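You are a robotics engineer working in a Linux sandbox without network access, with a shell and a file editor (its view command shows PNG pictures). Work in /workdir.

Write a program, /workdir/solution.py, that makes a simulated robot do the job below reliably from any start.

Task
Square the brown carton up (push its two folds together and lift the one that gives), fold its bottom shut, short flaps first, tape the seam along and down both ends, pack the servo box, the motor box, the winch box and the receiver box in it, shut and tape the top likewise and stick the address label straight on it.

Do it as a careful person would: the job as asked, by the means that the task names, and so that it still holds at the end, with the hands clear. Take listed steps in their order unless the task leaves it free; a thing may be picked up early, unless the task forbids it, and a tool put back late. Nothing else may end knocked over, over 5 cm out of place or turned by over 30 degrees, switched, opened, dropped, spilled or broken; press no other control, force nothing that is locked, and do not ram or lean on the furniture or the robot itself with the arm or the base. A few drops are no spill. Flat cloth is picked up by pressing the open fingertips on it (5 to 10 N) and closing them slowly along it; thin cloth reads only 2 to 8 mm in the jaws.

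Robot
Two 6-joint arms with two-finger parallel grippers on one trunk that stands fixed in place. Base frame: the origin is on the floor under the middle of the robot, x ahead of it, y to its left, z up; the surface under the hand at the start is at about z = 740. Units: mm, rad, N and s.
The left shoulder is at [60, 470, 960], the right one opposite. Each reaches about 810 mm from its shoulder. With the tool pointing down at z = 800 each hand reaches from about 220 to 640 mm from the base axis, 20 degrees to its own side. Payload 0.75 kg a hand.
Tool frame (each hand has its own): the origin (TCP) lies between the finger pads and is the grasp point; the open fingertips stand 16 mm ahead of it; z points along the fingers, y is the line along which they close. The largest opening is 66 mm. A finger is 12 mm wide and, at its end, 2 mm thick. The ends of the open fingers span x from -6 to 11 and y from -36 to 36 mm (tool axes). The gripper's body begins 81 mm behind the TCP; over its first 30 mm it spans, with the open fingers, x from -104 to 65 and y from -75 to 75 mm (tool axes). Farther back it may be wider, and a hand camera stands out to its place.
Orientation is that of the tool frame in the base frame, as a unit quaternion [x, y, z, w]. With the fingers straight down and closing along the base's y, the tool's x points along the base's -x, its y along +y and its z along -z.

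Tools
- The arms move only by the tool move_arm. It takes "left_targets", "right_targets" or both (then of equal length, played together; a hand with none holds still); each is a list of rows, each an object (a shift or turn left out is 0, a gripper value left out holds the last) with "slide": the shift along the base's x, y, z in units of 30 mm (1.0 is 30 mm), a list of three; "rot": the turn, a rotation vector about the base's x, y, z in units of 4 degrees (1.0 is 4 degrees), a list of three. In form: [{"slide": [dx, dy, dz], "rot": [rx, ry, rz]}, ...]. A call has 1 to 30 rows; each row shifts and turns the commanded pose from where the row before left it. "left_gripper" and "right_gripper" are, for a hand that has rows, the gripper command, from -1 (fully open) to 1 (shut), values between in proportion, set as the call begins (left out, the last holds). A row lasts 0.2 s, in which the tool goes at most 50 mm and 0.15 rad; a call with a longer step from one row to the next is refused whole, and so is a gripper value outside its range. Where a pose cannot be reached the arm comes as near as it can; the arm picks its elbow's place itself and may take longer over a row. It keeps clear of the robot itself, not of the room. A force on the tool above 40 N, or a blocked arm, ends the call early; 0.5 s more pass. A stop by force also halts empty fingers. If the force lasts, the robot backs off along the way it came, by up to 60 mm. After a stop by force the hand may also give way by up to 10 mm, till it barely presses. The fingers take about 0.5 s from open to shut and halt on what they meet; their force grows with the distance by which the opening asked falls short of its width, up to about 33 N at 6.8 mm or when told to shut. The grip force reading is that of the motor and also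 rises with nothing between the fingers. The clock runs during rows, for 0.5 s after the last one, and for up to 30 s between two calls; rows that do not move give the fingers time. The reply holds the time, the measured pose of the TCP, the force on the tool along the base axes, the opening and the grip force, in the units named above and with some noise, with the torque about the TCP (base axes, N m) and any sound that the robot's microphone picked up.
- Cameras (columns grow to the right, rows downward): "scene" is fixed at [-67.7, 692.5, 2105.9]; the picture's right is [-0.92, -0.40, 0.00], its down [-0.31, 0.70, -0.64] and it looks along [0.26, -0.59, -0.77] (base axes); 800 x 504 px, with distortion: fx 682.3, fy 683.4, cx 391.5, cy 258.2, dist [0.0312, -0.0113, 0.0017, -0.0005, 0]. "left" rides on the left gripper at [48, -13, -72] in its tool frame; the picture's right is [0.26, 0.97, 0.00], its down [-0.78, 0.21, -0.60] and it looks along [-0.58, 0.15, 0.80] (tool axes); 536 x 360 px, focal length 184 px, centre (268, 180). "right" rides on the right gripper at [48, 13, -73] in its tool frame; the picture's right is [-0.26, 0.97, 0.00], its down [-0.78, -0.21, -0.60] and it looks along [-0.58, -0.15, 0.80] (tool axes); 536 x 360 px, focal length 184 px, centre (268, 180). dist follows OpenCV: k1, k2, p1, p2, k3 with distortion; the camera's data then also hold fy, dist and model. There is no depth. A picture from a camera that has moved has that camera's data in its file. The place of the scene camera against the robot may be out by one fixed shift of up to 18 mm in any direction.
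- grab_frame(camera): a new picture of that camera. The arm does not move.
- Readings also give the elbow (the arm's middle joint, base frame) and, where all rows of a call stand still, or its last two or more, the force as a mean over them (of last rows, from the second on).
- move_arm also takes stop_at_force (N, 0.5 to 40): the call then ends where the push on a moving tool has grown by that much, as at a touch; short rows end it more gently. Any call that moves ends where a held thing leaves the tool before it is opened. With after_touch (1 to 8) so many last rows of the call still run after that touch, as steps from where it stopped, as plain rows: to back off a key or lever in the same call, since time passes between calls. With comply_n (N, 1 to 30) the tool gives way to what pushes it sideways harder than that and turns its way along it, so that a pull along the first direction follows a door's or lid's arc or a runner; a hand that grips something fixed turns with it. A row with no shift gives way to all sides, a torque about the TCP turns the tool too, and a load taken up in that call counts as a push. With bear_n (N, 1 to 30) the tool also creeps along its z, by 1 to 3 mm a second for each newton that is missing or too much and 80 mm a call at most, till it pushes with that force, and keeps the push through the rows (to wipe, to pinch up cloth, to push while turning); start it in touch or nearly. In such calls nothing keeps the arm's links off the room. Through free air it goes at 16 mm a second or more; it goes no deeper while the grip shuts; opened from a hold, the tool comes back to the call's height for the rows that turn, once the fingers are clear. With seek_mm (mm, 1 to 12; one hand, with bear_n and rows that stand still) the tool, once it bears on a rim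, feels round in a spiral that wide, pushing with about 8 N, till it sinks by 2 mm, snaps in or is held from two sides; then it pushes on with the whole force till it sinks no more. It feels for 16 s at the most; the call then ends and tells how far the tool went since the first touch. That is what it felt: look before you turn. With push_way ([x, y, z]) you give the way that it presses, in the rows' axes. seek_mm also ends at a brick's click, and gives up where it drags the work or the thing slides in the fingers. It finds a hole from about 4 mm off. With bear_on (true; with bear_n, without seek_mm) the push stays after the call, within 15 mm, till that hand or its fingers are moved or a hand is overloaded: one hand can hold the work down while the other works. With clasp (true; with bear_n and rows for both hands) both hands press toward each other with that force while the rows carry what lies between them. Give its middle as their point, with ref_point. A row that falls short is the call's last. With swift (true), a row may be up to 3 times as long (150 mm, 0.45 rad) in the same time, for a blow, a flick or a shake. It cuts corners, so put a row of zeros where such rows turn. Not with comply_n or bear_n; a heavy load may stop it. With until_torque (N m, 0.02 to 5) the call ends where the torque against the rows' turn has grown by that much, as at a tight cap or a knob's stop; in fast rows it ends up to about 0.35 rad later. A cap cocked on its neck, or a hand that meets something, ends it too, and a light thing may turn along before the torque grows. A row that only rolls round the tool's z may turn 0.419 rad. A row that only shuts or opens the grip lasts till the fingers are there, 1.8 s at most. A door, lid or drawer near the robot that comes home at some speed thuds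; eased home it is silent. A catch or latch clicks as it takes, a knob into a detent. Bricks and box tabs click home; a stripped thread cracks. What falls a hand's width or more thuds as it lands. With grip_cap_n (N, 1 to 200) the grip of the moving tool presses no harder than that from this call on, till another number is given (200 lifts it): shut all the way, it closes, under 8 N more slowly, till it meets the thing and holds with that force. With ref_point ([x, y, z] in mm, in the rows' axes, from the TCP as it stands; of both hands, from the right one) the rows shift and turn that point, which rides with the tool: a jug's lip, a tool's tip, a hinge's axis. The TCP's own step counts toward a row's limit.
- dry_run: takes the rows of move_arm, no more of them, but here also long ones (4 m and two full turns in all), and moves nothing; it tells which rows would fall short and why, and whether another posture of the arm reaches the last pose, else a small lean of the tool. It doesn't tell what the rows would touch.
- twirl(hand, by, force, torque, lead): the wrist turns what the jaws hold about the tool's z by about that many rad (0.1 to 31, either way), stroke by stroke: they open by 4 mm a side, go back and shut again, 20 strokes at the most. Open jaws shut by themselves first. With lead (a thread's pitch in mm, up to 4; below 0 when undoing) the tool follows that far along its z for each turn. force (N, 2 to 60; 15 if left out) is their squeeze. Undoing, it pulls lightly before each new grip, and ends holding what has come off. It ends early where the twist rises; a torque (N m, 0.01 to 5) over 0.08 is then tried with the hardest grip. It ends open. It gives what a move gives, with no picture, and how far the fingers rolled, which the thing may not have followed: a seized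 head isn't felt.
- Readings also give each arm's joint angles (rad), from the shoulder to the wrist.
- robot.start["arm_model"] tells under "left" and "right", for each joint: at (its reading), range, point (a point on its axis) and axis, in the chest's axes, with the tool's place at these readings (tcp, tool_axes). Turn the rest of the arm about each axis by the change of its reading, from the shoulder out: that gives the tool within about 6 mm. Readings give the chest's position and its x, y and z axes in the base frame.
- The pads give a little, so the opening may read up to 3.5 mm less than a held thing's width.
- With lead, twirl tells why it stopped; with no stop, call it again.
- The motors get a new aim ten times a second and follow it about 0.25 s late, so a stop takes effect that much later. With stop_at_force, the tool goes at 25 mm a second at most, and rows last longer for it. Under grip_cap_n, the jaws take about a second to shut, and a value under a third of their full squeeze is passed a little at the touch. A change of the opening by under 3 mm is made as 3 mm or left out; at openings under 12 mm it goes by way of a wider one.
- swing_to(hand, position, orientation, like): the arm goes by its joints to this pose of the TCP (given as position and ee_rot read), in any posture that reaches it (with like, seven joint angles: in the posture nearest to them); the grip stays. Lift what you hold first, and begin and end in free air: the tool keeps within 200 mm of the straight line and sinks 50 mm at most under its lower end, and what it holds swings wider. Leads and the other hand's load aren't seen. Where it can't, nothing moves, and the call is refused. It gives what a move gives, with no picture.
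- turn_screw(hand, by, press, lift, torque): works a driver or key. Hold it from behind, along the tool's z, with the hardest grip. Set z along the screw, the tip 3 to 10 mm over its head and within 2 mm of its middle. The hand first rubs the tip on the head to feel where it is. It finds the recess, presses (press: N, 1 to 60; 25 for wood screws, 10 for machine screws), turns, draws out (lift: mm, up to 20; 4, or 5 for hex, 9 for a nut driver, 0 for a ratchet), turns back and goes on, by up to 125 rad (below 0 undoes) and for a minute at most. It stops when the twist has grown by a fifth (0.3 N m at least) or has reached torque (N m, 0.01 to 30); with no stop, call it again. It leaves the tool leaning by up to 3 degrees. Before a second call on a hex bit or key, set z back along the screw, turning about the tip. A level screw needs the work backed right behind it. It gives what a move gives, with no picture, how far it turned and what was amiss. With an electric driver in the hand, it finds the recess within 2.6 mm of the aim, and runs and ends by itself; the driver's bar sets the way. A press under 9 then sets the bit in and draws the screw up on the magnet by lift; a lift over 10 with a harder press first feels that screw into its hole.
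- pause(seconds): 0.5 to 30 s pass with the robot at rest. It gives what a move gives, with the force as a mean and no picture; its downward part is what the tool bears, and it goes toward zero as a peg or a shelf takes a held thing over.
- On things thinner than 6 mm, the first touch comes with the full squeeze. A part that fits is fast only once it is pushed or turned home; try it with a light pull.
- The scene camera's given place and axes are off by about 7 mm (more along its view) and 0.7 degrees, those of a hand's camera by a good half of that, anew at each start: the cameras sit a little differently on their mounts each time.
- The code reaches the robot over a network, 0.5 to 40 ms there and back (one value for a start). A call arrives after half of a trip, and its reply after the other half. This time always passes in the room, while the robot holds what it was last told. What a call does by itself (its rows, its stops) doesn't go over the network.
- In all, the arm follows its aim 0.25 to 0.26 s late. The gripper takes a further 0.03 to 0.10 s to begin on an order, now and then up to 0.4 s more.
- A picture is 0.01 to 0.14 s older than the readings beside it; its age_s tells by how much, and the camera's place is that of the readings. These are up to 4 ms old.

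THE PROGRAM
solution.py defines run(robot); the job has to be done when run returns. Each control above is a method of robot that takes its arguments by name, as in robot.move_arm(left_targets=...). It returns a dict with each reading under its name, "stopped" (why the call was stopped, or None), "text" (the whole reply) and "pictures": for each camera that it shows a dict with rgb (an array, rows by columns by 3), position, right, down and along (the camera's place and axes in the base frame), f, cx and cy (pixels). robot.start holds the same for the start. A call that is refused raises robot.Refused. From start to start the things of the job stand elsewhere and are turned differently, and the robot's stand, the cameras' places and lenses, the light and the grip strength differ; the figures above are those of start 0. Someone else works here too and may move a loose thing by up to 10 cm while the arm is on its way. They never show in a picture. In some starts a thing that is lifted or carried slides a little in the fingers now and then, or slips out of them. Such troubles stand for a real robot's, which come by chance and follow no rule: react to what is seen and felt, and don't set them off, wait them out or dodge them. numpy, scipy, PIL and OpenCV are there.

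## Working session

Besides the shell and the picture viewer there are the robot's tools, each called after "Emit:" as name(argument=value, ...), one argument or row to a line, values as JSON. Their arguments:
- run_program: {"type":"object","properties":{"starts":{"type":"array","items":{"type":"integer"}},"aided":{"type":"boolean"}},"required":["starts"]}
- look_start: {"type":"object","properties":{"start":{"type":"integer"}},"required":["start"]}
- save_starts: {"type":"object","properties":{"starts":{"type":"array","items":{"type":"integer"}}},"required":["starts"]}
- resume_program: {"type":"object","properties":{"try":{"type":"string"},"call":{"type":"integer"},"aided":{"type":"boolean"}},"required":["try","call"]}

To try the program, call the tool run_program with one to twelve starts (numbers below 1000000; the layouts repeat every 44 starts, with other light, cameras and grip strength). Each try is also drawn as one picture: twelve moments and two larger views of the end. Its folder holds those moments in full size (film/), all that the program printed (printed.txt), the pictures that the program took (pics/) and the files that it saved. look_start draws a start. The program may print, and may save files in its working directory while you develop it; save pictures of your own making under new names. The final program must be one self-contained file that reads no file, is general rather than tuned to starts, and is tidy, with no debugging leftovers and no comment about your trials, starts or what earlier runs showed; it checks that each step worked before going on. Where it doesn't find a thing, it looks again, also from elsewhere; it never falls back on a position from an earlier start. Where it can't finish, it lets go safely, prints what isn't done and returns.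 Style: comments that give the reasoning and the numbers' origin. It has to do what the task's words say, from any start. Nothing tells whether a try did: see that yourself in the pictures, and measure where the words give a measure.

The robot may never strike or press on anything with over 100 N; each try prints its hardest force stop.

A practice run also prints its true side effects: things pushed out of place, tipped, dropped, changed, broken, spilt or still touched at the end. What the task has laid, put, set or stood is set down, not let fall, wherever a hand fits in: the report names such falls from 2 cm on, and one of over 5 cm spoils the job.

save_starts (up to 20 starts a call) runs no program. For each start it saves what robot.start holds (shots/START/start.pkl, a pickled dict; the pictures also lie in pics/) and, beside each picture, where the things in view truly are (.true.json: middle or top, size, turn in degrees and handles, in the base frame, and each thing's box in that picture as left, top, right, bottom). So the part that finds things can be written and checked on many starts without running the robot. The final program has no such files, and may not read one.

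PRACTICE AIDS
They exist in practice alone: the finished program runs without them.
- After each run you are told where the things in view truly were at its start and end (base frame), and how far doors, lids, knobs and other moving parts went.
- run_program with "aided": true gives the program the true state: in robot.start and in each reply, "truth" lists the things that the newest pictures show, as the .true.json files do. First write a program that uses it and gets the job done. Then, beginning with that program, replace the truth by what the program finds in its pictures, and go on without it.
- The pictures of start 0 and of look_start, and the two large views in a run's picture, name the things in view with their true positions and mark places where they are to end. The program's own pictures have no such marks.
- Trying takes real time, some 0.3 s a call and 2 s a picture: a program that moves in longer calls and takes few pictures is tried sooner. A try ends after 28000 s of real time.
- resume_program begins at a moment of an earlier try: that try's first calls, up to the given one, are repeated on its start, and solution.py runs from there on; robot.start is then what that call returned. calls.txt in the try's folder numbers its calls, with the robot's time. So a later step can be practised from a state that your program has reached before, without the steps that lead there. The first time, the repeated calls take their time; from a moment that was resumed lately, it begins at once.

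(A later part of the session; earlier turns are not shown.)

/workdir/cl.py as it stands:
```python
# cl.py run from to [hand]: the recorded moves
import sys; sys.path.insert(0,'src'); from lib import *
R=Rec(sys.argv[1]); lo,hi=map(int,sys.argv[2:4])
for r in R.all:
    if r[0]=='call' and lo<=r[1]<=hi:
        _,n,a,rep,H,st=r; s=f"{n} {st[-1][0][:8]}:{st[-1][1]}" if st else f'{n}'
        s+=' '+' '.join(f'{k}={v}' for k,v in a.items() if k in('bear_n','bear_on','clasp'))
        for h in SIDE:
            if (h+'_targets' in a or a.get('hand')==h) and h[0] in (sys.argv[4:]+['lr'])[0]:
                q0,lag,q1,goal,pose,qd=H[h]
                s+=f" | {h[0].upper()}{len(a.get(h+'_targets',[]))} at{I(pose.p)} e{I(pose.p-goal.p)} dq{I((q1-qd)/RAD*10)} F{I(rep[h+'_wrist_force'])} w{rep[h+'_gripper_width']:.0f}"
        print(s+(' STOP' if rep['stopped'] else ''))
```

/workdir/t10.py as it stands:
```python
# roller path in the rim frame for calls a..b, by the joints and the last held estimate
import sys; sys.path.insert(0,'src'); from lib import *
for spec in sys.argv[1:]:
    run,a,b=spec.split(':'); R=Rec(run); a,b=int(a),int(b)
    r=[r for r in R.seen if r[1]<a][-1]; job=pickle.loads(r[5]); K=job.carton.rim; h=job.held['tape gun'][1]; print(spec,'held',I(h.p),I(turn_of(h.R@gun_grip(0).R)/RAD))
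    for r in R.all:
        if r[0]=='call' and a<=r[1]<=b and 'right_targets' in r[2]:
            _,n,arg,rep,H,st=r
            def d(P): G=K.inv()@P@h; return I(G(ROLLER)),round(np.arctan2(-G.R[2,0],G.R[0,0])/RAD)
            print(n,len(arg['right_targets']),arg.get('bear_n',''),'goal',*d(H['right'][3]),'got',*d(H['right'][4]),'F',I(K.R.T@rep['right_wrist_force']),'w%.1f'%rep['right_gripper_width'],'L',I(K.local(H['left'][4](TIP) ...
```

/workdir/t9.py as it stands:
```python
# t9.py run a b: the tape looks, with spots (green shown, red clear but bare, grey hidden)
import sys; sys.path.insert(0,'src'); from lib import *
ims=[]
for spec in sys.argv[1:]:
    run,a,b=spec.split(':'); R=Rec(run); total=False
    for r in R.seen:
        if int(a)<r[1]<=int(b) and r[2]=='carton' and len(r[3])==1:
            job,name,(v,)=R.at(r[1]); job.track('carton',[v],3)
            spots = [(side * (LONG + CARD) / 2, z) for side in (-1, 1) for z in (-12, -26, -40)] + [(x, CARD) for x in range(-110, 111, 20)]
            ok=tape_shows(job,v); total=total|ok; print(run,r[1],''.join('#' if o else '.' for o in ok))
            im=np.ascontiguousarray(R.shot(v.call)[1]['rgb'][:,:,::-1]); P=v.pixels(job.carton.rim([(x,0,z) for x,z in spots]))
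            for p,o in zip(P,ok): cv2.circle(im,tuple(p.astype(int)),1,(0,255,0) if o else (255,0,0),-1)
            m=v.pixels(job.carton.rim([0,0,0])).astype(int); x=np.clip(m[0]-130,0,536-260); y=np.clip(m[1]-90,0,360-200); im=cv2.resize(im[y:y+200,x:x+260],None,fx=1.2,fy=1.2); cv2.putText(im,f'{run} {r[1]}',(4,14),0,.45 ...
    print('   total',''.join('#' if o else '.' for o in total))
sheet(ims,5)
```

```bash
cd /workdir; python t15.py 100/0 100/9 100/14 100/17; grep -h "stopped" runs/100_start0/log.txt | cut -c1-75; python lg.py 100/9 100 320 | cut -c1-200
```

```text
100/0 40 [350,-269] W2.0>2.0 L(-61,26,-1)[-31,130,2] R(-171,14,-171)[-30,-304,3] | [-37,131,2] [-33,-288,23] F4,-8,2/-1,-1,5 STOP in row 17 | [-37,131,1] [-32,-211,129] F4,-7,0/0,-1,-8
100/0 64 [349,-265] W2.0>2.0 L(-61,26,-1)[-31,132,2] R(-159,15,-159)[-32,-303,2] | [-32,132,2] [-38,-291,2] F6,-13,3/-2,-2,2 STOP in row 10 | [-32,132,1] [-31,-222,124] F4,-7,0/0,-1,-8
100/0 87 [351,-259] W2.0>2.0 L(-88,25,-147)[-28,131,6] R(-179,14,-179)[-28,-304,2] | [-49,116,8] [-37,-271,42] F-10,12,5/-1,0,-9 | [-49,117,8] [-36,-210,127] F-7,9,5/0,1,-7
100/0 105 [351,-231] W2.0>2.0 L(-89,24,-180)[-34,135,9] R(-172,14,-172)[-32,-303,4] | [-52,124,9] [-40,-274,42] F-11,14,12/-2,-4,-9 | [-47,130,11] [-33,-251,125] F-6,10,1/2,0,1 STOP in row 24
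100/0 125 [350,-206] W2.0>2.0 L(-90,18,-149)[-31,136,10] R(-172,14,-171)[-30,-303,2] | [-51,124,8] [-37,-275,41] F-9,15,9/0,-4,-9 | [-48,130,11] [-29,-252,125] F-4,7,2/0,-1,4 STOP in row 23
100/0 143 [351,-181] W2.0>2.0 L(-89,12,-179)[-35,135,9] R(-162,16,-161)[-34,-301,0] | [-48,125,8] [-33,-274,39] F-2,4,13/-1,-5,-8 | [-44,130,12] [-24,-252,120] F0,0,0/1,0,5 STOP in row 22
100/0 165 [355,-158] W2.0>2.0 L(-90,12,-180)[-35,137,10] R(-180,14,180)[-29,-302,2] | [-50,126,7] [-31,-276,42] F-1,3,11/-1,-4,-8 | [-48,130,10] [-22,-257,120] F0,0,3/4,0,3 STOP in row 21
100/0 183 [355,-136] W2.0>2.0 L(-73,12,-148)[-34,135,9] R(-173,15,-173)[-31,-302,0] | [-50,128,8] [-32,-272,38] F-1,3,15/5,-2,-8 | [-47,131,12] [-21,-250,119] F-1,0,2/4,0,3 STOP in row 22
100/9 42 [447,-143] W2.0>11.4 L(-74,12,-149)[-33,135,-1] R(-52,2,-51)[-25,-303,4] | [-34,131,-1] [-35,-283,41] F-11,26,14/-1,-11,-6 | [-34,131,-1] [-33,-224,132] F-9,23,14/-3,-10,1
100/14 39 [420,-88] W2.0>12.3 L(-74,19,1)[-31,131,2] R(-6,17,-7)[-27,-303,3] | [-32,131,2] [-34,-282,40] F-5,27,15/-2,-12,-6 | [-32,130,2] [-29,-222,135] F-4,23,14/-2,-10,3
100/17 40 [464,-214] W2.0>2.0 L(-75,24,-150)[-32,135,1] R(-8,16,-8)[-26,-305,0] | [-30,130,2] [-32,-295,1] F4,-11,0/0,-1,4 STOP in row 12 | [-31,130,1] [-22,-223,130] F4,-6,0/7,-2,-5
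100/17 62 [472,-211] W2.0>2.0 L(-60,25,-150)[-33,132,1] R(-17,17,-18)[-29,-304,1] | [-37,130,2] [-36,-295,1] F-7,15,2/3,0,0 STOP in row 13 | [-37,130,2] [-28,-222,127] F-2,5,1/0,-1,-8
100/17 81 [470,-209] W2.0>11.1 L(-60,26,-150)[-34,130,3] R(-3,17,-3)[-28,-305,2] | [-37,131,1] [-40,-285,39] F3,1,11/0,-13,-5 | [-37,131,1] [-34,-223,133] F2,3,10/-3,-9,3
   >>58 stopped in row 17 (left hand): the force on the tool passed its lim
   >>80 stopped in row 10 (left hand): the force on the tool passed its lim
   >>120 stopped in row 24 (right hand): the force on the tool passed its l
   >>138 stopped in row 23 (right hand): the force on the tool passed its l
   >>161 stopped in row 22 (right hand): the force on the tool passed its l
   >>179 stopped in row 21 (right hand): the force on the tool passed its l
   >>196 stopped in row 22 (right hand): the force on the tool passed its l
##### 100_start9
== 100 stage 2
103 shift_carton [397,-160]; 117 square_up [397,-160]; 117 draw_square [397,-160]; 136 crease_short
 153 slr 290/42%/2.2! b[393,-156,876] y52 W89 lb35 rb25 | err[24,40,-1] y-24 W23 lb=4 bb=-10
 153 hunt slr 386/89%/0.8 b[369,-198,876] y77 W67 lb36 bb-11 rb19 | err[-1,-3,-1] y1 W0 lb=4 2s
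153 square_up [397,-160]; 153 draw_square [397,-160]; 172 crease_short
 187 slr 290/40%/2.2! b[384,-158,876] y54 W88 lb35 bb-10 rb25 | err[16,48,-1] y-25 W24 lb=2 rb=18
 187 hunt slr 359/86%/0.8 b[368,-207,876] y80 W65 bb-9 rb36 | err[-1,-1,-1] y1 W0 rb=18 6s
187 shift_carton [397,-160]; 203 square_up [397,-160]; 203 draw_square [397,-160]
     right room 1 (-72, 55, -93) slack 43 q5 2.0
     left room -35 (-50, 45, 102) slack 117 q5 0.6
  !!207 draw_square: Trouble('the left hand has no room for its next step') line [223]
Once more, as the left hand has no room for its next step.
212 square_up [397,-160]; 212 draw_square [397,-160]
     right room 2 (-73, 55, -93) slack 38 q5 2.0
     left room -31 (-51, 45, 102) slack 120 q5 0.6
  !!214 draw_square: Trouble('the left hand has no room for its next step') line [223]
Once more, as the left hand has no room for its next step.
 218 s 116/91%/4.5! b[377,-145,876] y47 W70 lb-4 bb-21 rb55 | err[-6,-7,-1] y1 W-2 bb=-10 rb=18
 221 sr 222/94%/2.1 b[380,-141,876] y46 W72 bb-18 rb55 | err[-2,-3,-1] y0 W0 bb=-10 rb=18
221 square_up [397,-160]; 221 draw_square [397,-160]
     right room -5 (-66, 55, -93) slack 45 q5 2.0
     left room -34 (-45, 45, 102) slack 124 q5 0.6
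  !!224 draw_square: Trouble('the left hand has no room for its next step') line [223]
Once more, as the left hand has no room for its next step.
 228 s 118/85%/5.7! b[369,-131,876] y46 W74 lb-6 bb-18 rb55 | err[-2,-12,-1] y0 W2 bb=-10 rb=18
231 square_up [397,-160]; 231 draw_square [397,-160]
     right room -5 (-65, 55, -93) slack 37 q5 2.0
     left room -35 (-44, 45, 102) slack 124 q5 0.6
  !!234 draw_square: Trouble('the left hand has no room for its next step') line [223]
Once more, as the left hand has no room for its next step.
 238 s 118/87%/5.2! b[361,-120,876] y45 W74 lb-5 bb-17 rb55 | err[-2,-10,-1] y0 W1 bb=-10 rb=18
 241 sr 223/93%/2.1 b[359,-114,876] y45 W73 bb-18 rb20 | err[-3,-4,-1] y0 W1 bb=-10
241 square_up [397,-160]; 241 draw_square [397,-160]; 258 crease_short
 276 slr 281/40%/2.2! b[394,-160,876] y54 W88 lb35 bb-12 rb25 | err[20,43,-1] y-24 W24 lb=2
 276 hunt slr 368/86%/0.8 b[373,-207,876] y79 W64 bb-13 rb38 | err[-1,-3,-1] y1 W0 rb=21 7s
276 shift_carton [397,-160]; 290 square_up [397,-160]; 290 draw_square [397,-160]
  !!302 draw_square: Trouble('a flap is not in the jaws') line [227, 155]
Once more, as a flap is not in the jaws.
 308 s 94/83%/7.8! b[394,-133,876] y56 W90 lb14 bb-24 rb6 | err[12,-25,-1] y0 W16 lb=-8 bb=-10 rb=17
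311 square_up [397,-160]; 311 draw_square [397,-160]
     right room -43 (-53, 90, -90) slack 42 q5 2.1
  !!312 draw_square: Trouble('the right hand has no room for its next step') line [222]
Once more, as the right hand has no room for its next step.
FAILED Trouble('one of its steps fails again and again') 9 min cpu 101
```

```bash
cd /workdir && python lg.py 100/9 117 153 -a | cut -c1-200; python cl.py 100/9 128 150 | cut -c1-230; for s in 100/14 100/17 097/3 097/0 096/9; do python lg.py $s -a | grep -B1 -A3 "crease_short$" | cut -c1-140; done
```

```text
##### 100_start9
 117 slr 395/92%/1.7 b[406,-170,876] y55 W68 | err[-1,-2,-1] y0 W1
117 square_up [397,-160]; 117 draw_square [397,-160]
 126 slr 422/89%/1.2 b[405,-169,876] y55 W68 | err[-2,-1,-1] y0 W1
 136 slr 287/94%/1.5 b[394,-156,876] y52 W89 lb-15 bb-4 rb38 | err[-1,-2,-1] y0 W1
136 crease_short
 145 slr 263/92%/1.3 b[393,-156,876] y52 W89 lb-15 rb39 | err[-1,-1,-1] y0 W1
 153 slr 290/42%/2.2! b[393,-156,876] y52 W89 lb35 rb25 | err[24,40,-1] y-24 W23 lb=4 bb=-10
 153 hunt slr 386/89%/0.8 b[369,-198,876] y77 W67 lb36 bb-11 rb19 | err[-1,-3,-1] y1 W0 lb=4 2s
 153 slr 367/91%/1.3 b[369,-198,876] y77 W67 bb-11 rb19 | err[-1,-2,-1] y1 W0
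153 square_up [397,-160]; 153 draw_square [397,-160]
128 draw_squ:225  | L6 at[347,-76,971] e[1,-1,1] dq[-1,2,-5,2,3,-3] F[-7,14,-2] w66
129 draw_squ:226  | L7 at[330,-56,966] e[-1,-4,3] dq[3,0,-3,1,-6,-3] F[8,-15,1] w3 | R7 at[478,-255,992] e[0,0,2] dq[0,-4,3,-1,-3,7] F[15,7,6] w3
130 draw_squ:229  | L10 at[309,-34,965] e[0,-2,3] dq[1,-1,-3,-1,-3,0] F[6,-12,2] w3 | R10 at[474,-257,991] e[1,0,1] dq[-1,-1,0,0,-2,4] F[17,7,4] w3
131 draw_squ:230  | L17 at[308,-32,964] e[-1,0,2] dq[2,-3,1,-3,-1,2] F[3,-8,2] w3 | R17 at[440,-230,977] e[2,0,2] dq[-2,-2,0,-4,-5,0] F[3,0,6] w3
132 leave_fl:159  | L3 at[308,-30,963] e[-1,2,0] dq[1,-3,4,-5,0,9] F[2,-4,0] w50
133 leave_fl:161  | L5 at[286,3,1019] e[-1,0,-1] dq[2,1,1,-1,0,1] F[6,-11,0] w50
137 crease_s:241  | L3 at[285,4,1019] e[-2,0,-1] dq[2,0,2,1,2,-4] F[5,-10,1] w0
138 short_pu:297  | L30 at[246,-44,986] e[0,-1,-3] dq[1,5,-1,-7,-1,7] F[-1,-1,4] w0
139 short_pu:297  | L11 at[224,-61,978] e[0,-1,-4] dq[2,5,-1,-6,0,5] F[1,-3,5] w0
140 short_pu:297  | L1 at[225,-60,978] e[0,0,-4] dq[0,5,-1,-2,1,-3] F[2,-10,-3] w0
141 short_pu:297  | L1 at[224,-60,984] e[-1,0,2] dq[0,-3,1,0,-1,-3] F[2,-14,0] w0
142 short_pu:297  | L1 at[226,-59,981] e[1,1,-1] dq[-1,1,-1,2,3,-1] F[-3,12,-2] w0
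146 crease_s:243  | L24 at[304,-132,947] e[-8,-5,13] dq[8,-10,-1,-1,-3,-2] F[-4,-2,12] w0
147 leave_sh:304  | L13 at[222,-67,1007] e[0,1,1] dq[1,-2,4,-8,-1,10] F[3,-13,-1] w0
148 square_u:253  | R8 at[451,-239,986] e[-3,4,0] dq[4,-4,5,5,-5,-4] F[-12,-9,-4] w3
149 leave_fl:159  | R3 at[451,-238,985] e[-3,4,-1] dq[3,0,0,9,1,-5] F[-10,-7,-4] w50
150 leave_fl:161  | R5 at[435,-220,1051] e[-1,0,0] dq[0,-1,1,3,-1,-4] F[-4,-4,-7] w50
 141 slr 277/96%/1.6 b[375,-138,876] y52 W90 lb-15 bb-4 rb38 | err[0,0,-1] y0 W0
141 crease_short
 149 slr 267/97%/1.5 b[374,-138,876] y52 W90 lb-15 bb-4 rb39 | err[-1,0,-1] y0 W-0
 157 slr 300/93%/1.4 b[364,-155,876] y64 W81 fb-5 lb27 bb-6 rb17 | err[0,1,-1] y0 W0
157 shift_carton [379,-140]
 187 slr 329/94%/1.5 b[421,-204,876] y54 W89 lb-20 bb-5 rb37 | err[-1,1,-1] y0 W0
187 crease_short
 193 slr 312/92%/1.6 b[421,-204,876] y54 W89 lb-20 bb-4 rb38 | err[-1,1,-1] y0 W0
 201 slr 392/95%/1.4 b[419,-207,876] y55 W87 lb33 bb-5 rb19 | err[-1,0,-1] y0 W0
201 fold_shorts
 143 slr 360/97%/1.4 b[351,-136,876] y52 W91 lb-15 bb-4 rb38 | err[0,-1,-1] y0 W1
143 crease_short
 151 slr 354/97%/1.3 b[349,-135,876] y52 W91 lb-16 rb38 | err[-1,0,-1] y0 W0
 159 slr 369/95%/1.3 b[351,-136,876] y54 W89 lb30 rb17 | err[-1,0,-1] y0 W0 lb=38
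159 fold_shorts
 219 slr 336/89%/1.6 b[346,-271,876] y54 W89 fb-5 lb-22 rb37 | err[-4,7,-2] y2 W0
219 crease_short
     left room 7 (-61, 55, 180) slack 11 q5 0.5
 224 slr 235/97%/1.5 b[344,-273,876] y54 W88 lb-22 bb-5 rb37 | err[-2,2,-1] y0 W-0
 232 slr 238/93%/1.5 b[345,-276,876] y55 W88 lb45 bb-5 rb17 | err[-2,1,-1] y1 W-0
 164 slr 290/93%/1.5 b[395,-157,876] y52 W90 lb-15 rb38 | err[-1,-2,-1] y0 W1
164 crease_short
 171 slr 265/94%/1.3 b[394,-157,876] y52 W90 lb-15 rb39 | err[-2,-1,-1] y0 W1
 179 slr 304/94%/1.3 b[384,-168,876] y61 W82 lb24 bb-5 rb18 | err[-1,-2,-1] y1 W0
179 square_up [397,-160]; 179 draw_square [397,-160]
--
 201 slr 334/81%/1.3 b[395,-166,876] y51 W85 lb-19 bb-7 rb47 | err[-2,-1,1] y1 W0 bt=15
201 crease_short
 207 slr 314/91%/1.3 b[395,-166,876] y51 W85 lb-21 rb46 | err[-2,-1,1] y0 W1 bt=15
 215 slr 301/97%/1.5 b[390,-173,876] y53 W84 lb29 bb-4 rb22 | err[-1,-1,-1] y1 W0
215 fold_shorts
```

```bash
cd /workdir && python lg.py 100/14 | cut -c1-250;  python lg.py 100/17 | cut -c1-250
```

```text
##### 100_start14
== 0 stage 0
gauge [2,-3,0] b maxerr 2
== 38 stage 1
39 crack_carton 21 0
     right room 2 (2, 15, -8) slack 250 q5 0.4
59 open_carton
     right room 5 (61, 25, 55) slack 202 q5 0.6
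88 tip_up bottom [379,-140]
== 103 stage 2
106 shift_carton [379,-140]; 122 square_up [379,-140]; 122 draw_square [379,-140]; 141 crease_short; 157 shift_carton [379,-140]; 171 fold_shorts; 187 fold_first_long
204 fold_second_long; 218 hold_seam; 232 take_gun
     right room 0 (45, 14, -146) slack 239 q5 -0.6
 249 gun sr 185/75%/1.7! [469,-454,945] y-20 held[48,-18,-6][0,5,0] | err[-2,2,2] y0
249 run_tape
 254 gun sl 59/53%/3.1! [637,-327,935] y143 held[48,-18,-6][0,5,0] | err[2,-2,1] y0
>>258 rr 259 r 264 r 265 r 266 r 276 r 277 r 278 r 283 r 284 r 285 snap
296 put_gun_back
     right room 0 (72, 58, -85) slack 260 q5 -1.3
 305 gun slr 186/67%/2.0! [474,-462,949] y-26 held[54,-17,-6][0,5,2] | err[-3,1,1] y0
     right room 0 (73, 59, -84) slack 256 q5 -1.3
317 check_tape
 325 l 111/62%/2.1! b[387,-144,876] y54 W89 fb90 lb90 bb90 rb90 | err[-2,-2,-1] y0 W0
334 hold_seam; 345 take_gun
     right room 0 (45, 14, -146) slack 228 q5 -0.6
 359 gun sr 184/75%/1.7! [477,-454,945] y-20 held[48,-18,-5][0,6,0] | err[-3,1,1] y0
359 run_tape
 363 gun sl 60/57%/3.1! [641,-332,936] y145 held[48,-18,-5][0,6,0] | err[1,-3,1] y1
>>370 r 374 r 377 r 378 r 379 r 388 rr 389 r 395 r 396 snap
407 put_gun_back
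     right room 0 (73, 59, -83) slack 251 q5 -1.3
 416 gun slr 200/66%/2.0! [482,-460,948] y-25 held[55,-17,-4][0,4,1] | err[-3,0,1] y-1
     right room 0 (73, 59, -84) slack 252 q5 -1.3
429 check_tape
== 446 stage 3
449 slide_shut [414,-115]; 464 lay_down [429,-115]; 499 tip_up top [379,-237]
== 516 stage 4
 518 servo sr 16/81%/4.8! [327,259,765] y0 | err[-1,1,0] y0
521 pack_box servo box; 543 pack_box servo box
== 574 stage 5
 577 motor slr 55/69%/2.3! [328,157,769] y0 | err[-1,-2,0] y0
 577 hunt motor slr 25/100%/3.2 [331,152,760] y3 | err[2,-6,-9] y3 1s
 577 motor slr 23/100%/2.9 [330,152,760] y1 | err[2,-6,-9] y1
577 pack_box motor box
 586 hunt motor sl 77/96%/1.6 [328,157,769] y1 | err[0,-2,0] y1 1s
606 pack_box motor box
 636 motor slr 33/97%/2.7 [334,-226,773] y-95 | err[2,0,6] y0
== 636 stage 6
638 pack_box winch box; 661 pack_box winch box
== 692 stage 7
695 pack_box receiver box; 718 pack_box receiver box
== 745 stage 8
748 shift_carton [379,-140]; 762 fold_shorts
 778 slr 187/73%/1.7! t[381,-137,794] y49 W89 lt80 rt87 | err[-1,1,2] y0 W-0
780 fold_first_long; 793 fold_second_long; 809 hold_seam; 823 take_gun
     right room 0 (31, 13, -161) slack 222 q5 -0.6
 836 gun sr 183/73%/1.7! [483,-457,946] y-21 held[48,-18,-7][0,7,0] | err[-3,0,1] y-0
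836 run_tape
 841 gun sl 81/60%/2.9! [634,-314,853] y145 held[49,-18,-6][0,7,0] | err[1,-1,0] y1
>>845 r 846 rsnaprr 852 r 853 r 854 r 855 r 862 rr 863 r 869 snapr 870 snaprsnap
880 put_gun_back
 882 gun sr 210/73%/2.1! [254,-33,1098] y-28 held[54,-17,-5][0,5,2] | err[1,-1,3] y-4
     right room 0 (73, 59, -84) slack 243 q5 -1.3
 889 gun slr 173/73%/2.0! [488,-461,948] y-24 held[55,-17,-4][0,3,2] | err[-2,0,1] y-1
     right room 0 (72, 59, -85) slack 249 q5 -1.3
901 check_tape; 918 hold_seam; 929 take_gun
     right room 0 (31, 13, -161) slack 217 q5 -0.6
941 run_tape
 945 gun sl 108/69%/2.5! [638,-315,853] y145 held[49,-18,-5][0,6,0] | err[0,-1,-1] y1
>>948 r 949 rsnaprr 954 r 955 r 956 r 957 r 965 rr 966 r 971 r 972 rsnapr 973 rsnap
984 put_gun_back
 986 gun sr 220/76%/1.9 [253,-39,1099] y-30 held[54,-18,-4][0,5,1] | err[0,-1,2] y-3
     right room 0 (74, 59, -83) slack 239 q5 -1.3
 992 gun sr 173/74%/1.9! [492,-461,948] y-24 held[55,-17,-4][0,4,1] | err[-3,1,1] y-0
     right room 0 (73, 59, -84) slack 242 q5 -1.3
1004 check_tape
== 1015 stage 9
1021 take_label
 1035 hunt feeder slr 187/19%/2.7! [576,181,815] y-1 | err[109,-5,-54] y0 0s
1035 stick_label
 1042 loose rs 94/94%/2.4 [383,-82,951] y-36 held[1,0,-2] | err[-36,25,37] y0
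1057 press_on
 1074 hunt feeder slr 136/26%/2.4! [576,181,815] y-1 | err[164,279,-30] y34 0s
The label lies 0 mm from the middle of its flap and 1 degrees from straight.
DONE 28 min cpu 116
##### 100_start17
== 0 stage 0
gauge [1,2,0] bo maxerr 3
== 38 stage 1
40 crack_carton 21 0
>>55 stopped in row 12 (left hand): the force on the tool passed its limit at 40 N (the readings are L[6,-10,0] R[0,-1,4]
62 crack_carton 23 -3
>>74 stopped in row 13 (left hand): the force on the tool passed its limit at 40 N (the readings are L[-9,14,2] R[3,0,0]
81 crack_carton 20 2
 102 hunt feeder slr 67/16%/6.2! [621,34,815] y0 | err[1,1,0] y0 0s
102 open_carton; 132 tip_up bottom [425,-228]
== 148 stage 2
151 shift_carton [425,-205]; 166 square_up [425,-205]; 166 draw_square [425,-205]; 187 crease_short; 201 fold_shorts; 216 fold_first_long; 230 fold_second_long
245 hold_seam; 259 take_gun
     right room 0 (34, 12, 180) slack 126 q5 -0.9
 277 gun sr 143/55%/2.7! [520,-660,950] y-40 held[46,-19,-12][0,12,0] | err[-8,-11,9] y1
277 run_tape
 282 gun sl 105/38%/3.1! [666,-393,936] y142 held[46,-19,-12][0,12,0] | err[-8,-16,-2] y-4
>>286 r 291 snapr 292 r 293 r 294 r 304 rr 305 r 310 r 311 r 312 snap
325 put_gun_back
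 327 gun sr 47/2%/7.3! [292,-100,1185] y-38 held[46,-19,-12][0,12,0] | err[-5,-19,8] y9
     right room 0 (66, 60, -78) slack 123 q5 -1.6
 335 gun sr 153/65%/2.5! [529,-651,938] y-38 held[51,-17,5][0,9,2] | err[-3,-2,4] y1
     right room 0 (63, 59, -82) slack 128 q5 -1.5
348 check_tape
 356 l 108/64%/2.0! b[423,-202,876] y53 W89 fb90 lb90 bb90 rb90 | err[-1,-1,-1] y0 W-0
365 hold_seam; 377 take_gun
     right room 0 (35, 12, 180) slack 116 q5 -0.9
 397 gun sr 151/66%/2.0! [532,-659,945] y-39 held[47,-18,-6][0,10,0] | err[-2,0,0] y-1
397 run_tape
 402 gun sl 98/58%/2.9! [673,-389,937] y142 held[47,-18,-6][0,10,0] | err[2,-4,1] y0
>>407 rr 411 r 414 r 415 r 416 r 426 rr 427 r 432 rr 433 r 434 snap
444 put_gun_back
 446 gun sr 57/9%/6.7! [294,-100,1185] y-38 held[47,-18,-6][0,10,0] | err[4,-5,13] y7
     right room 0 (64, 60, -80) slack 119 q5 -1.6
 455 gun sr 144/70%/2.1! [536,-661,946] y-39 held[54,-17,-4][0,8,2] | err[-2,2,0] y-0
     right room 0 (62, 59, -82) slack 122 q5 -1.5
468 check_tape
 476 l 110/66%/2.0! b[424,-203,876] y53 W89 fb90 lb90 bb90 rb90 | err[0,0,-1] y0 W-0
== 485 stage 3
488 slide_shut [476,-210]; 503 lay_down [491,-210]; 544 tip_up top [430,-358]
== 562 stage 4
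563 pack_box servo box
     right room 6 (-6, 32, 0) slack 250 q5 0.7
== 602 stage 5
 603 motor s 38/97%/4.2! [386,22,769] y-8 | err[2,-1,0] y2
606 pack_box motor box; 629 pack_box motor box
     right room 2 (174, 22, 180) slack 120 q5 1.7
== 659 stage 6
661 pack_box winch box; 688 pack_box winch box
     right room 2 (-6, 24, 0) slack 203 q5 1.0
== 718 stage 7
720 pack_box receiver box; 747 pack_box receiver box
     right room 2 (174, 32, 0) slack 83 q5 2.0
== 777 stage 8
780 shift_carton [425,-205]; 795 fold_shorts
 809 slr 189/71%/1.5! t[422,-205,794] y-130 W90 lt86 rt81 | err[-1,2,2] y1 W1
811 fold_first_long
 830 slr 356/72%/1.5! t[418,-209,794] y-129 W90 ft-4 lt96 bt64 rt91 | err[0,2,2] y0 W1 lt=88
 830 hunt slr 354/69%/1.1! t[419,-209,794] y-129 W90 ft-5 lt96 bt64 rt91 | err[2,1,2] y0 W0 lt=88 1s
833 fold_second_long; 846 hold_seam; 860 take_gun
     right room 0 (36, 12, 180) slack 111 q5 -0.9
 878 gun sr 151/65%/2.0! [537,-659,947] y-38 held[47,-18,-8][0,10,0] | err[-2,0,0] y-0
878 run_tape
 883 gun sl 90/52%/3.0! [679,-390,855] y144 held[47,-18,-8][0,10,0] | err[2,-4,0] y-0
>>886 r 887 rsnaprr 892 r 893 r 894 r 895 r 906 r 907 rr 912 r 913 rsnapr 914 rsnap
929 put_gun_back
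 931 gun sr 73/4%/4.9! [298,-106,1108] y-34 held[47,-18,-8][0,10,0] | err[3,-6,10] y-9
     right room 0 (64, 59, -80) slack 114 q5 -1.5
 937 gun sr 186/73%/2.1! [545,-654,941] y-32 held[53,-17,2][0,0,2] | err[-2,2,0] y-0
     right room 0 (67, 58, -87) slack 110 q5 -1.6
950 check_tape
== 961 stage 9
 967 feeder slr 164/79%/2.1 [628,35,815] y0 | err[8,1,0] y0
967 take_label
 974 feeder slr 276/93%/1.9 [629,33,815] y0 | err[9,0,0] y0
980 stick_label
 990 loose rs 88/93%/2.4 [430,-154,949] y-36 held[-9,0,0] | err[-33,23,37] y-0
1006 press_on
The label lies 3 mm from the middle of its flap and 1 degrees from straight.
DONE 26 min cpu 102
```

```bash
cd /workdir && python t9.py 100/14:317:332 100/14:901:916 100/14:1004:1015 100/17:348:364 100/17:950:961 | grep -A0 total; python t10.py 100/14:256:290 100/14:843:874 | cut -c1-150
```

```text
   total ################..
--
   total ...###############
--
   total ##################
--
   total ###..#############
--
   total ##################
100/14:256:290 held [48,-18,-6] [0,5,0]
256 1  goal [139,0,-66] 130 got [140,0,-65] 130 F [3,4,-12] w21.7 L [-95,-2,5]
257 10 5 goal [136,0,-66] 130 got [134,0,-66] 128 F [15,7,-10] w21.7 L [-96,-3,5]
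258 18 5 goal [136,0,4] 130 got [123,1,3] 127 F [15,8,-10] w22.9 L [-95,-3,5] heard: rip, rip
259 3  goal [141,1,3] 127 got [127,0,19] 128 F [-10,-6,0] w21.7 L [-95,-3,5] heard: rip
260 4  goal [139,0,19] 120 got [136,0,13] 121 F [2,1,-12] w21.7 L [-95,-3,5]
261 1  goal [139,0,19] 120 got [138,0,20] 120 F [11,8,-8] w21.7 L [-95,-3,6]
262 21  goal [105,0,17] 86 got [103,0,20] 86 F [8,9,-7] w21.7 L [-95,-3,5]
263 7 5.5 goal [105,0,14] 86 got [104,2,19] 86 F [0,-1,6] w21.7 L [-95,-3,5]
264 6 5.5 goal [65,-2,14] 86 got [67,2,19] 85 F [7,7,5] w21.7 L [-95,-3,5] heard: rip
265 7 5.5 goal [20,-3,14] 86 got [22,1,19] 85 F [6,8,6] w21.7 L [-95,-3,5] heard: rip
266 6 5.5 goal [-20,-5,14] 86 got [-18,1,19] 85 F [5,8,8] w21.7 L [-95,-3,5] heard: rip
277 8 5.5 goal [-70,-6,14] 86 got [-67,1,20] 85 F [2,8,7] w21.7 L [-58,57,8] heard: rip
278 8 5.5 goal [-122,-7,14] 86 got [-128,-1,7] 87 F [-1,-1,0] w21.7 L [-59,56,7] heard: rip
279 3  goal [-128,-1,25] 87 got [-125,-4,11] 86 F [-3,2,-13] w21.7 L [-59,56,7]
280 8  goal [-128,0,19] 70 got [-128,-2,18] 70 F [5,-10,-5] w21.7 L [-59,56,8]
281 14  goal [-140,0,14] 45 got [-140,0,14] 46 F [7,-8,-3] w21.7 L [-59,56,9]
282 10  goal [-139,0,-2] 30 got [-140,-1,-1] 30 F [7,-9,-1] w21.7 L [-59,56,9]
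283 10 5.5 goal [-136,0,-2] 30 got [-130,0,-11] 30 F [-12,8,-10] w22.3 L [-59,56,9] heard: rip
284 11 5.5 goal [-136,0,-34] 30 got [-118,0,-36] 31 F [-6,1,2] w23.6 L [-59,56,9] heard: rip
285 7 4 goal [-136,0,-34] 40 got [-114,0,-40] 40 F [-11,9,-12] w23.9 L [-59,56,9] heard: snap
286 3  goal [-132,0,-40] 40 got [-123,-2,-31] 40 F [6,-7,0] w23.9 L [-59,56,9]
287 6  goal [-166,0,-38] 55 got [-165,-1,-42] 54 F [0,1,-14] w23.6 L [-59,56,9]
288 1  goal [-166,0,-38] 55 got [-165,0,-38] 55 F [-7,9,-9] w23.6 L [-59,56,9]
289 12  goal [-176,0,40] 55 got [-179,0,39] 55 F [-3,2,-11] w23.6 L [-59,56,9]
290 8  goal [-176,0,110] 75 got [-178,3,112] 75 F [-2,1,-10] w22.0 L [-59,56,8]
100/14:843:874 held [48,-18,-7] [0,7,0]
843 1  goal [140,1,-65] 130 got [140,1,-67] 130 F [10,7,-14] w21.7 L [-91,-8,2]
844 1  goal [140,1,-65] 130 got [139,1,-65] 130 F [9,7,-15] w21.7 L [-91,-8,2]
845 10 5 goal [137,1,-65] 130 got [136,-1,-62] 128 F [14,7,-12] w21.7 L [-91,-8,2] heard: rip
846 18 5 goal [137,3,5] 130 got [122,2,1] 127 F [14,6,-13] w22.9 L [-91,-8,2] heard: rip, snap, rip, rip
847 3  goal [140,2,1] 127 got [127,3,16] 129 F [-9,-6,0] w22.3 L [-91,-8,2]
848 4  goal [140,1,19] 120 got [134,-1,16] 121 F [10,8,-12] w21.7 L [-91,-8,2]
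849 1  goal [140,1,19] 120 got [137,0,17] 120 F [4,4,-12] w21.7 L [-91,-8,2]
850 1  goal [140,1,19] 120 got [141,0,19] 120 F [-1,-1,-9] w21.7 L [-91,-8,2]
851 21  goal [105,1,19] 86 got [104,0,19] 87 F [8,9,-10] w21.7 L [-91,-8,3]
852 7 5.5 goal [105,1,16] 86 got [106,5,17] 85 F [1,-1,7] w21.7 L [-91,-8,3] heard: rip
853 6 5.5 goal [65,-3,16] 86 got [73,5,17] 85 F [7,7,6] w21.7 L [-91,-8,3] heard: rip
854 7 5.5 goal [20,-7,16] 86 got [27,4,17] 84 F [5,8,8] w21.7 L [-91,-8,3] heard: rip
855 6 5.5 goal [-20,-10,16] 86 got [-15,2,17] 85 F [5,7,5] w21.7 L [-91,-8,3] heard: rip
862 8 5.5 goal [-70,-11,16] 86 got [-67,2,17] 86 F [3,7,7] w21.7 L [-57,58,5] heard: rip, rip
863 8 5.5 goal [-122,-12,16] 86 got [-130,-5,3] 87 F [-1,-3,0] w21.7 L [-56,58,5] heard: rip
864 3  goal [-130,-5,21] 87 got [-125,-9,9] 86 F [-3,-1,-13] w21.7 L [-56,58,5]
865 9  goal [-128,1,20] 70 got [-125,0,20] 70 F [4,-7,-1] w21.7 L [-55,58,6]
866 14  goal [-141,1,15] 45 got [-140,0,14] 45 F [7,-7,0] w21.7 L [-55,58,5]
867 9  goal [-140,1,-1] 30 got [-139,2,-1] 30 F [7,-7,1] w21.7 L [-55,58,5]
868 10 5.5 goal [-137,1,-1] 30 got [-129,1,-8] 31 F [-11,8,-12] w22.3 L [-55,58,5]
869 11 5.5 goal [-137,1,-33] 30 got [-123,6,-31] 32 F [-5,2,2] w23.2 L [-55,58,4] heard: snap, rip
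870 7 4 goal [-137,-4,-33] 40 got [-114,-4,-38] 41 F [-9,7,-16] w23.6 L [-54,58,4] heard: snap, rip, snap
871 3  goal [-132,-4,-38] 41 got [-123,-5,-31] 40 F [5,-8,0] w23.9 L [-54,58,4]
872 6  goal [-166,1,-37] 55 got [-163,0,-37] 54 F [2,0,-14] w23.6 L [-54,59,4]
873 12  goal [-176,1,41] 55 got [-179,2,41] 55 F [0,0,-14] w23.2 L [-54,59,4]
874 8  goal [-176,1,111] 75 got [-180,6,113] 75 F [-1,1,-12] w22.0 L [-53,59,4]
```

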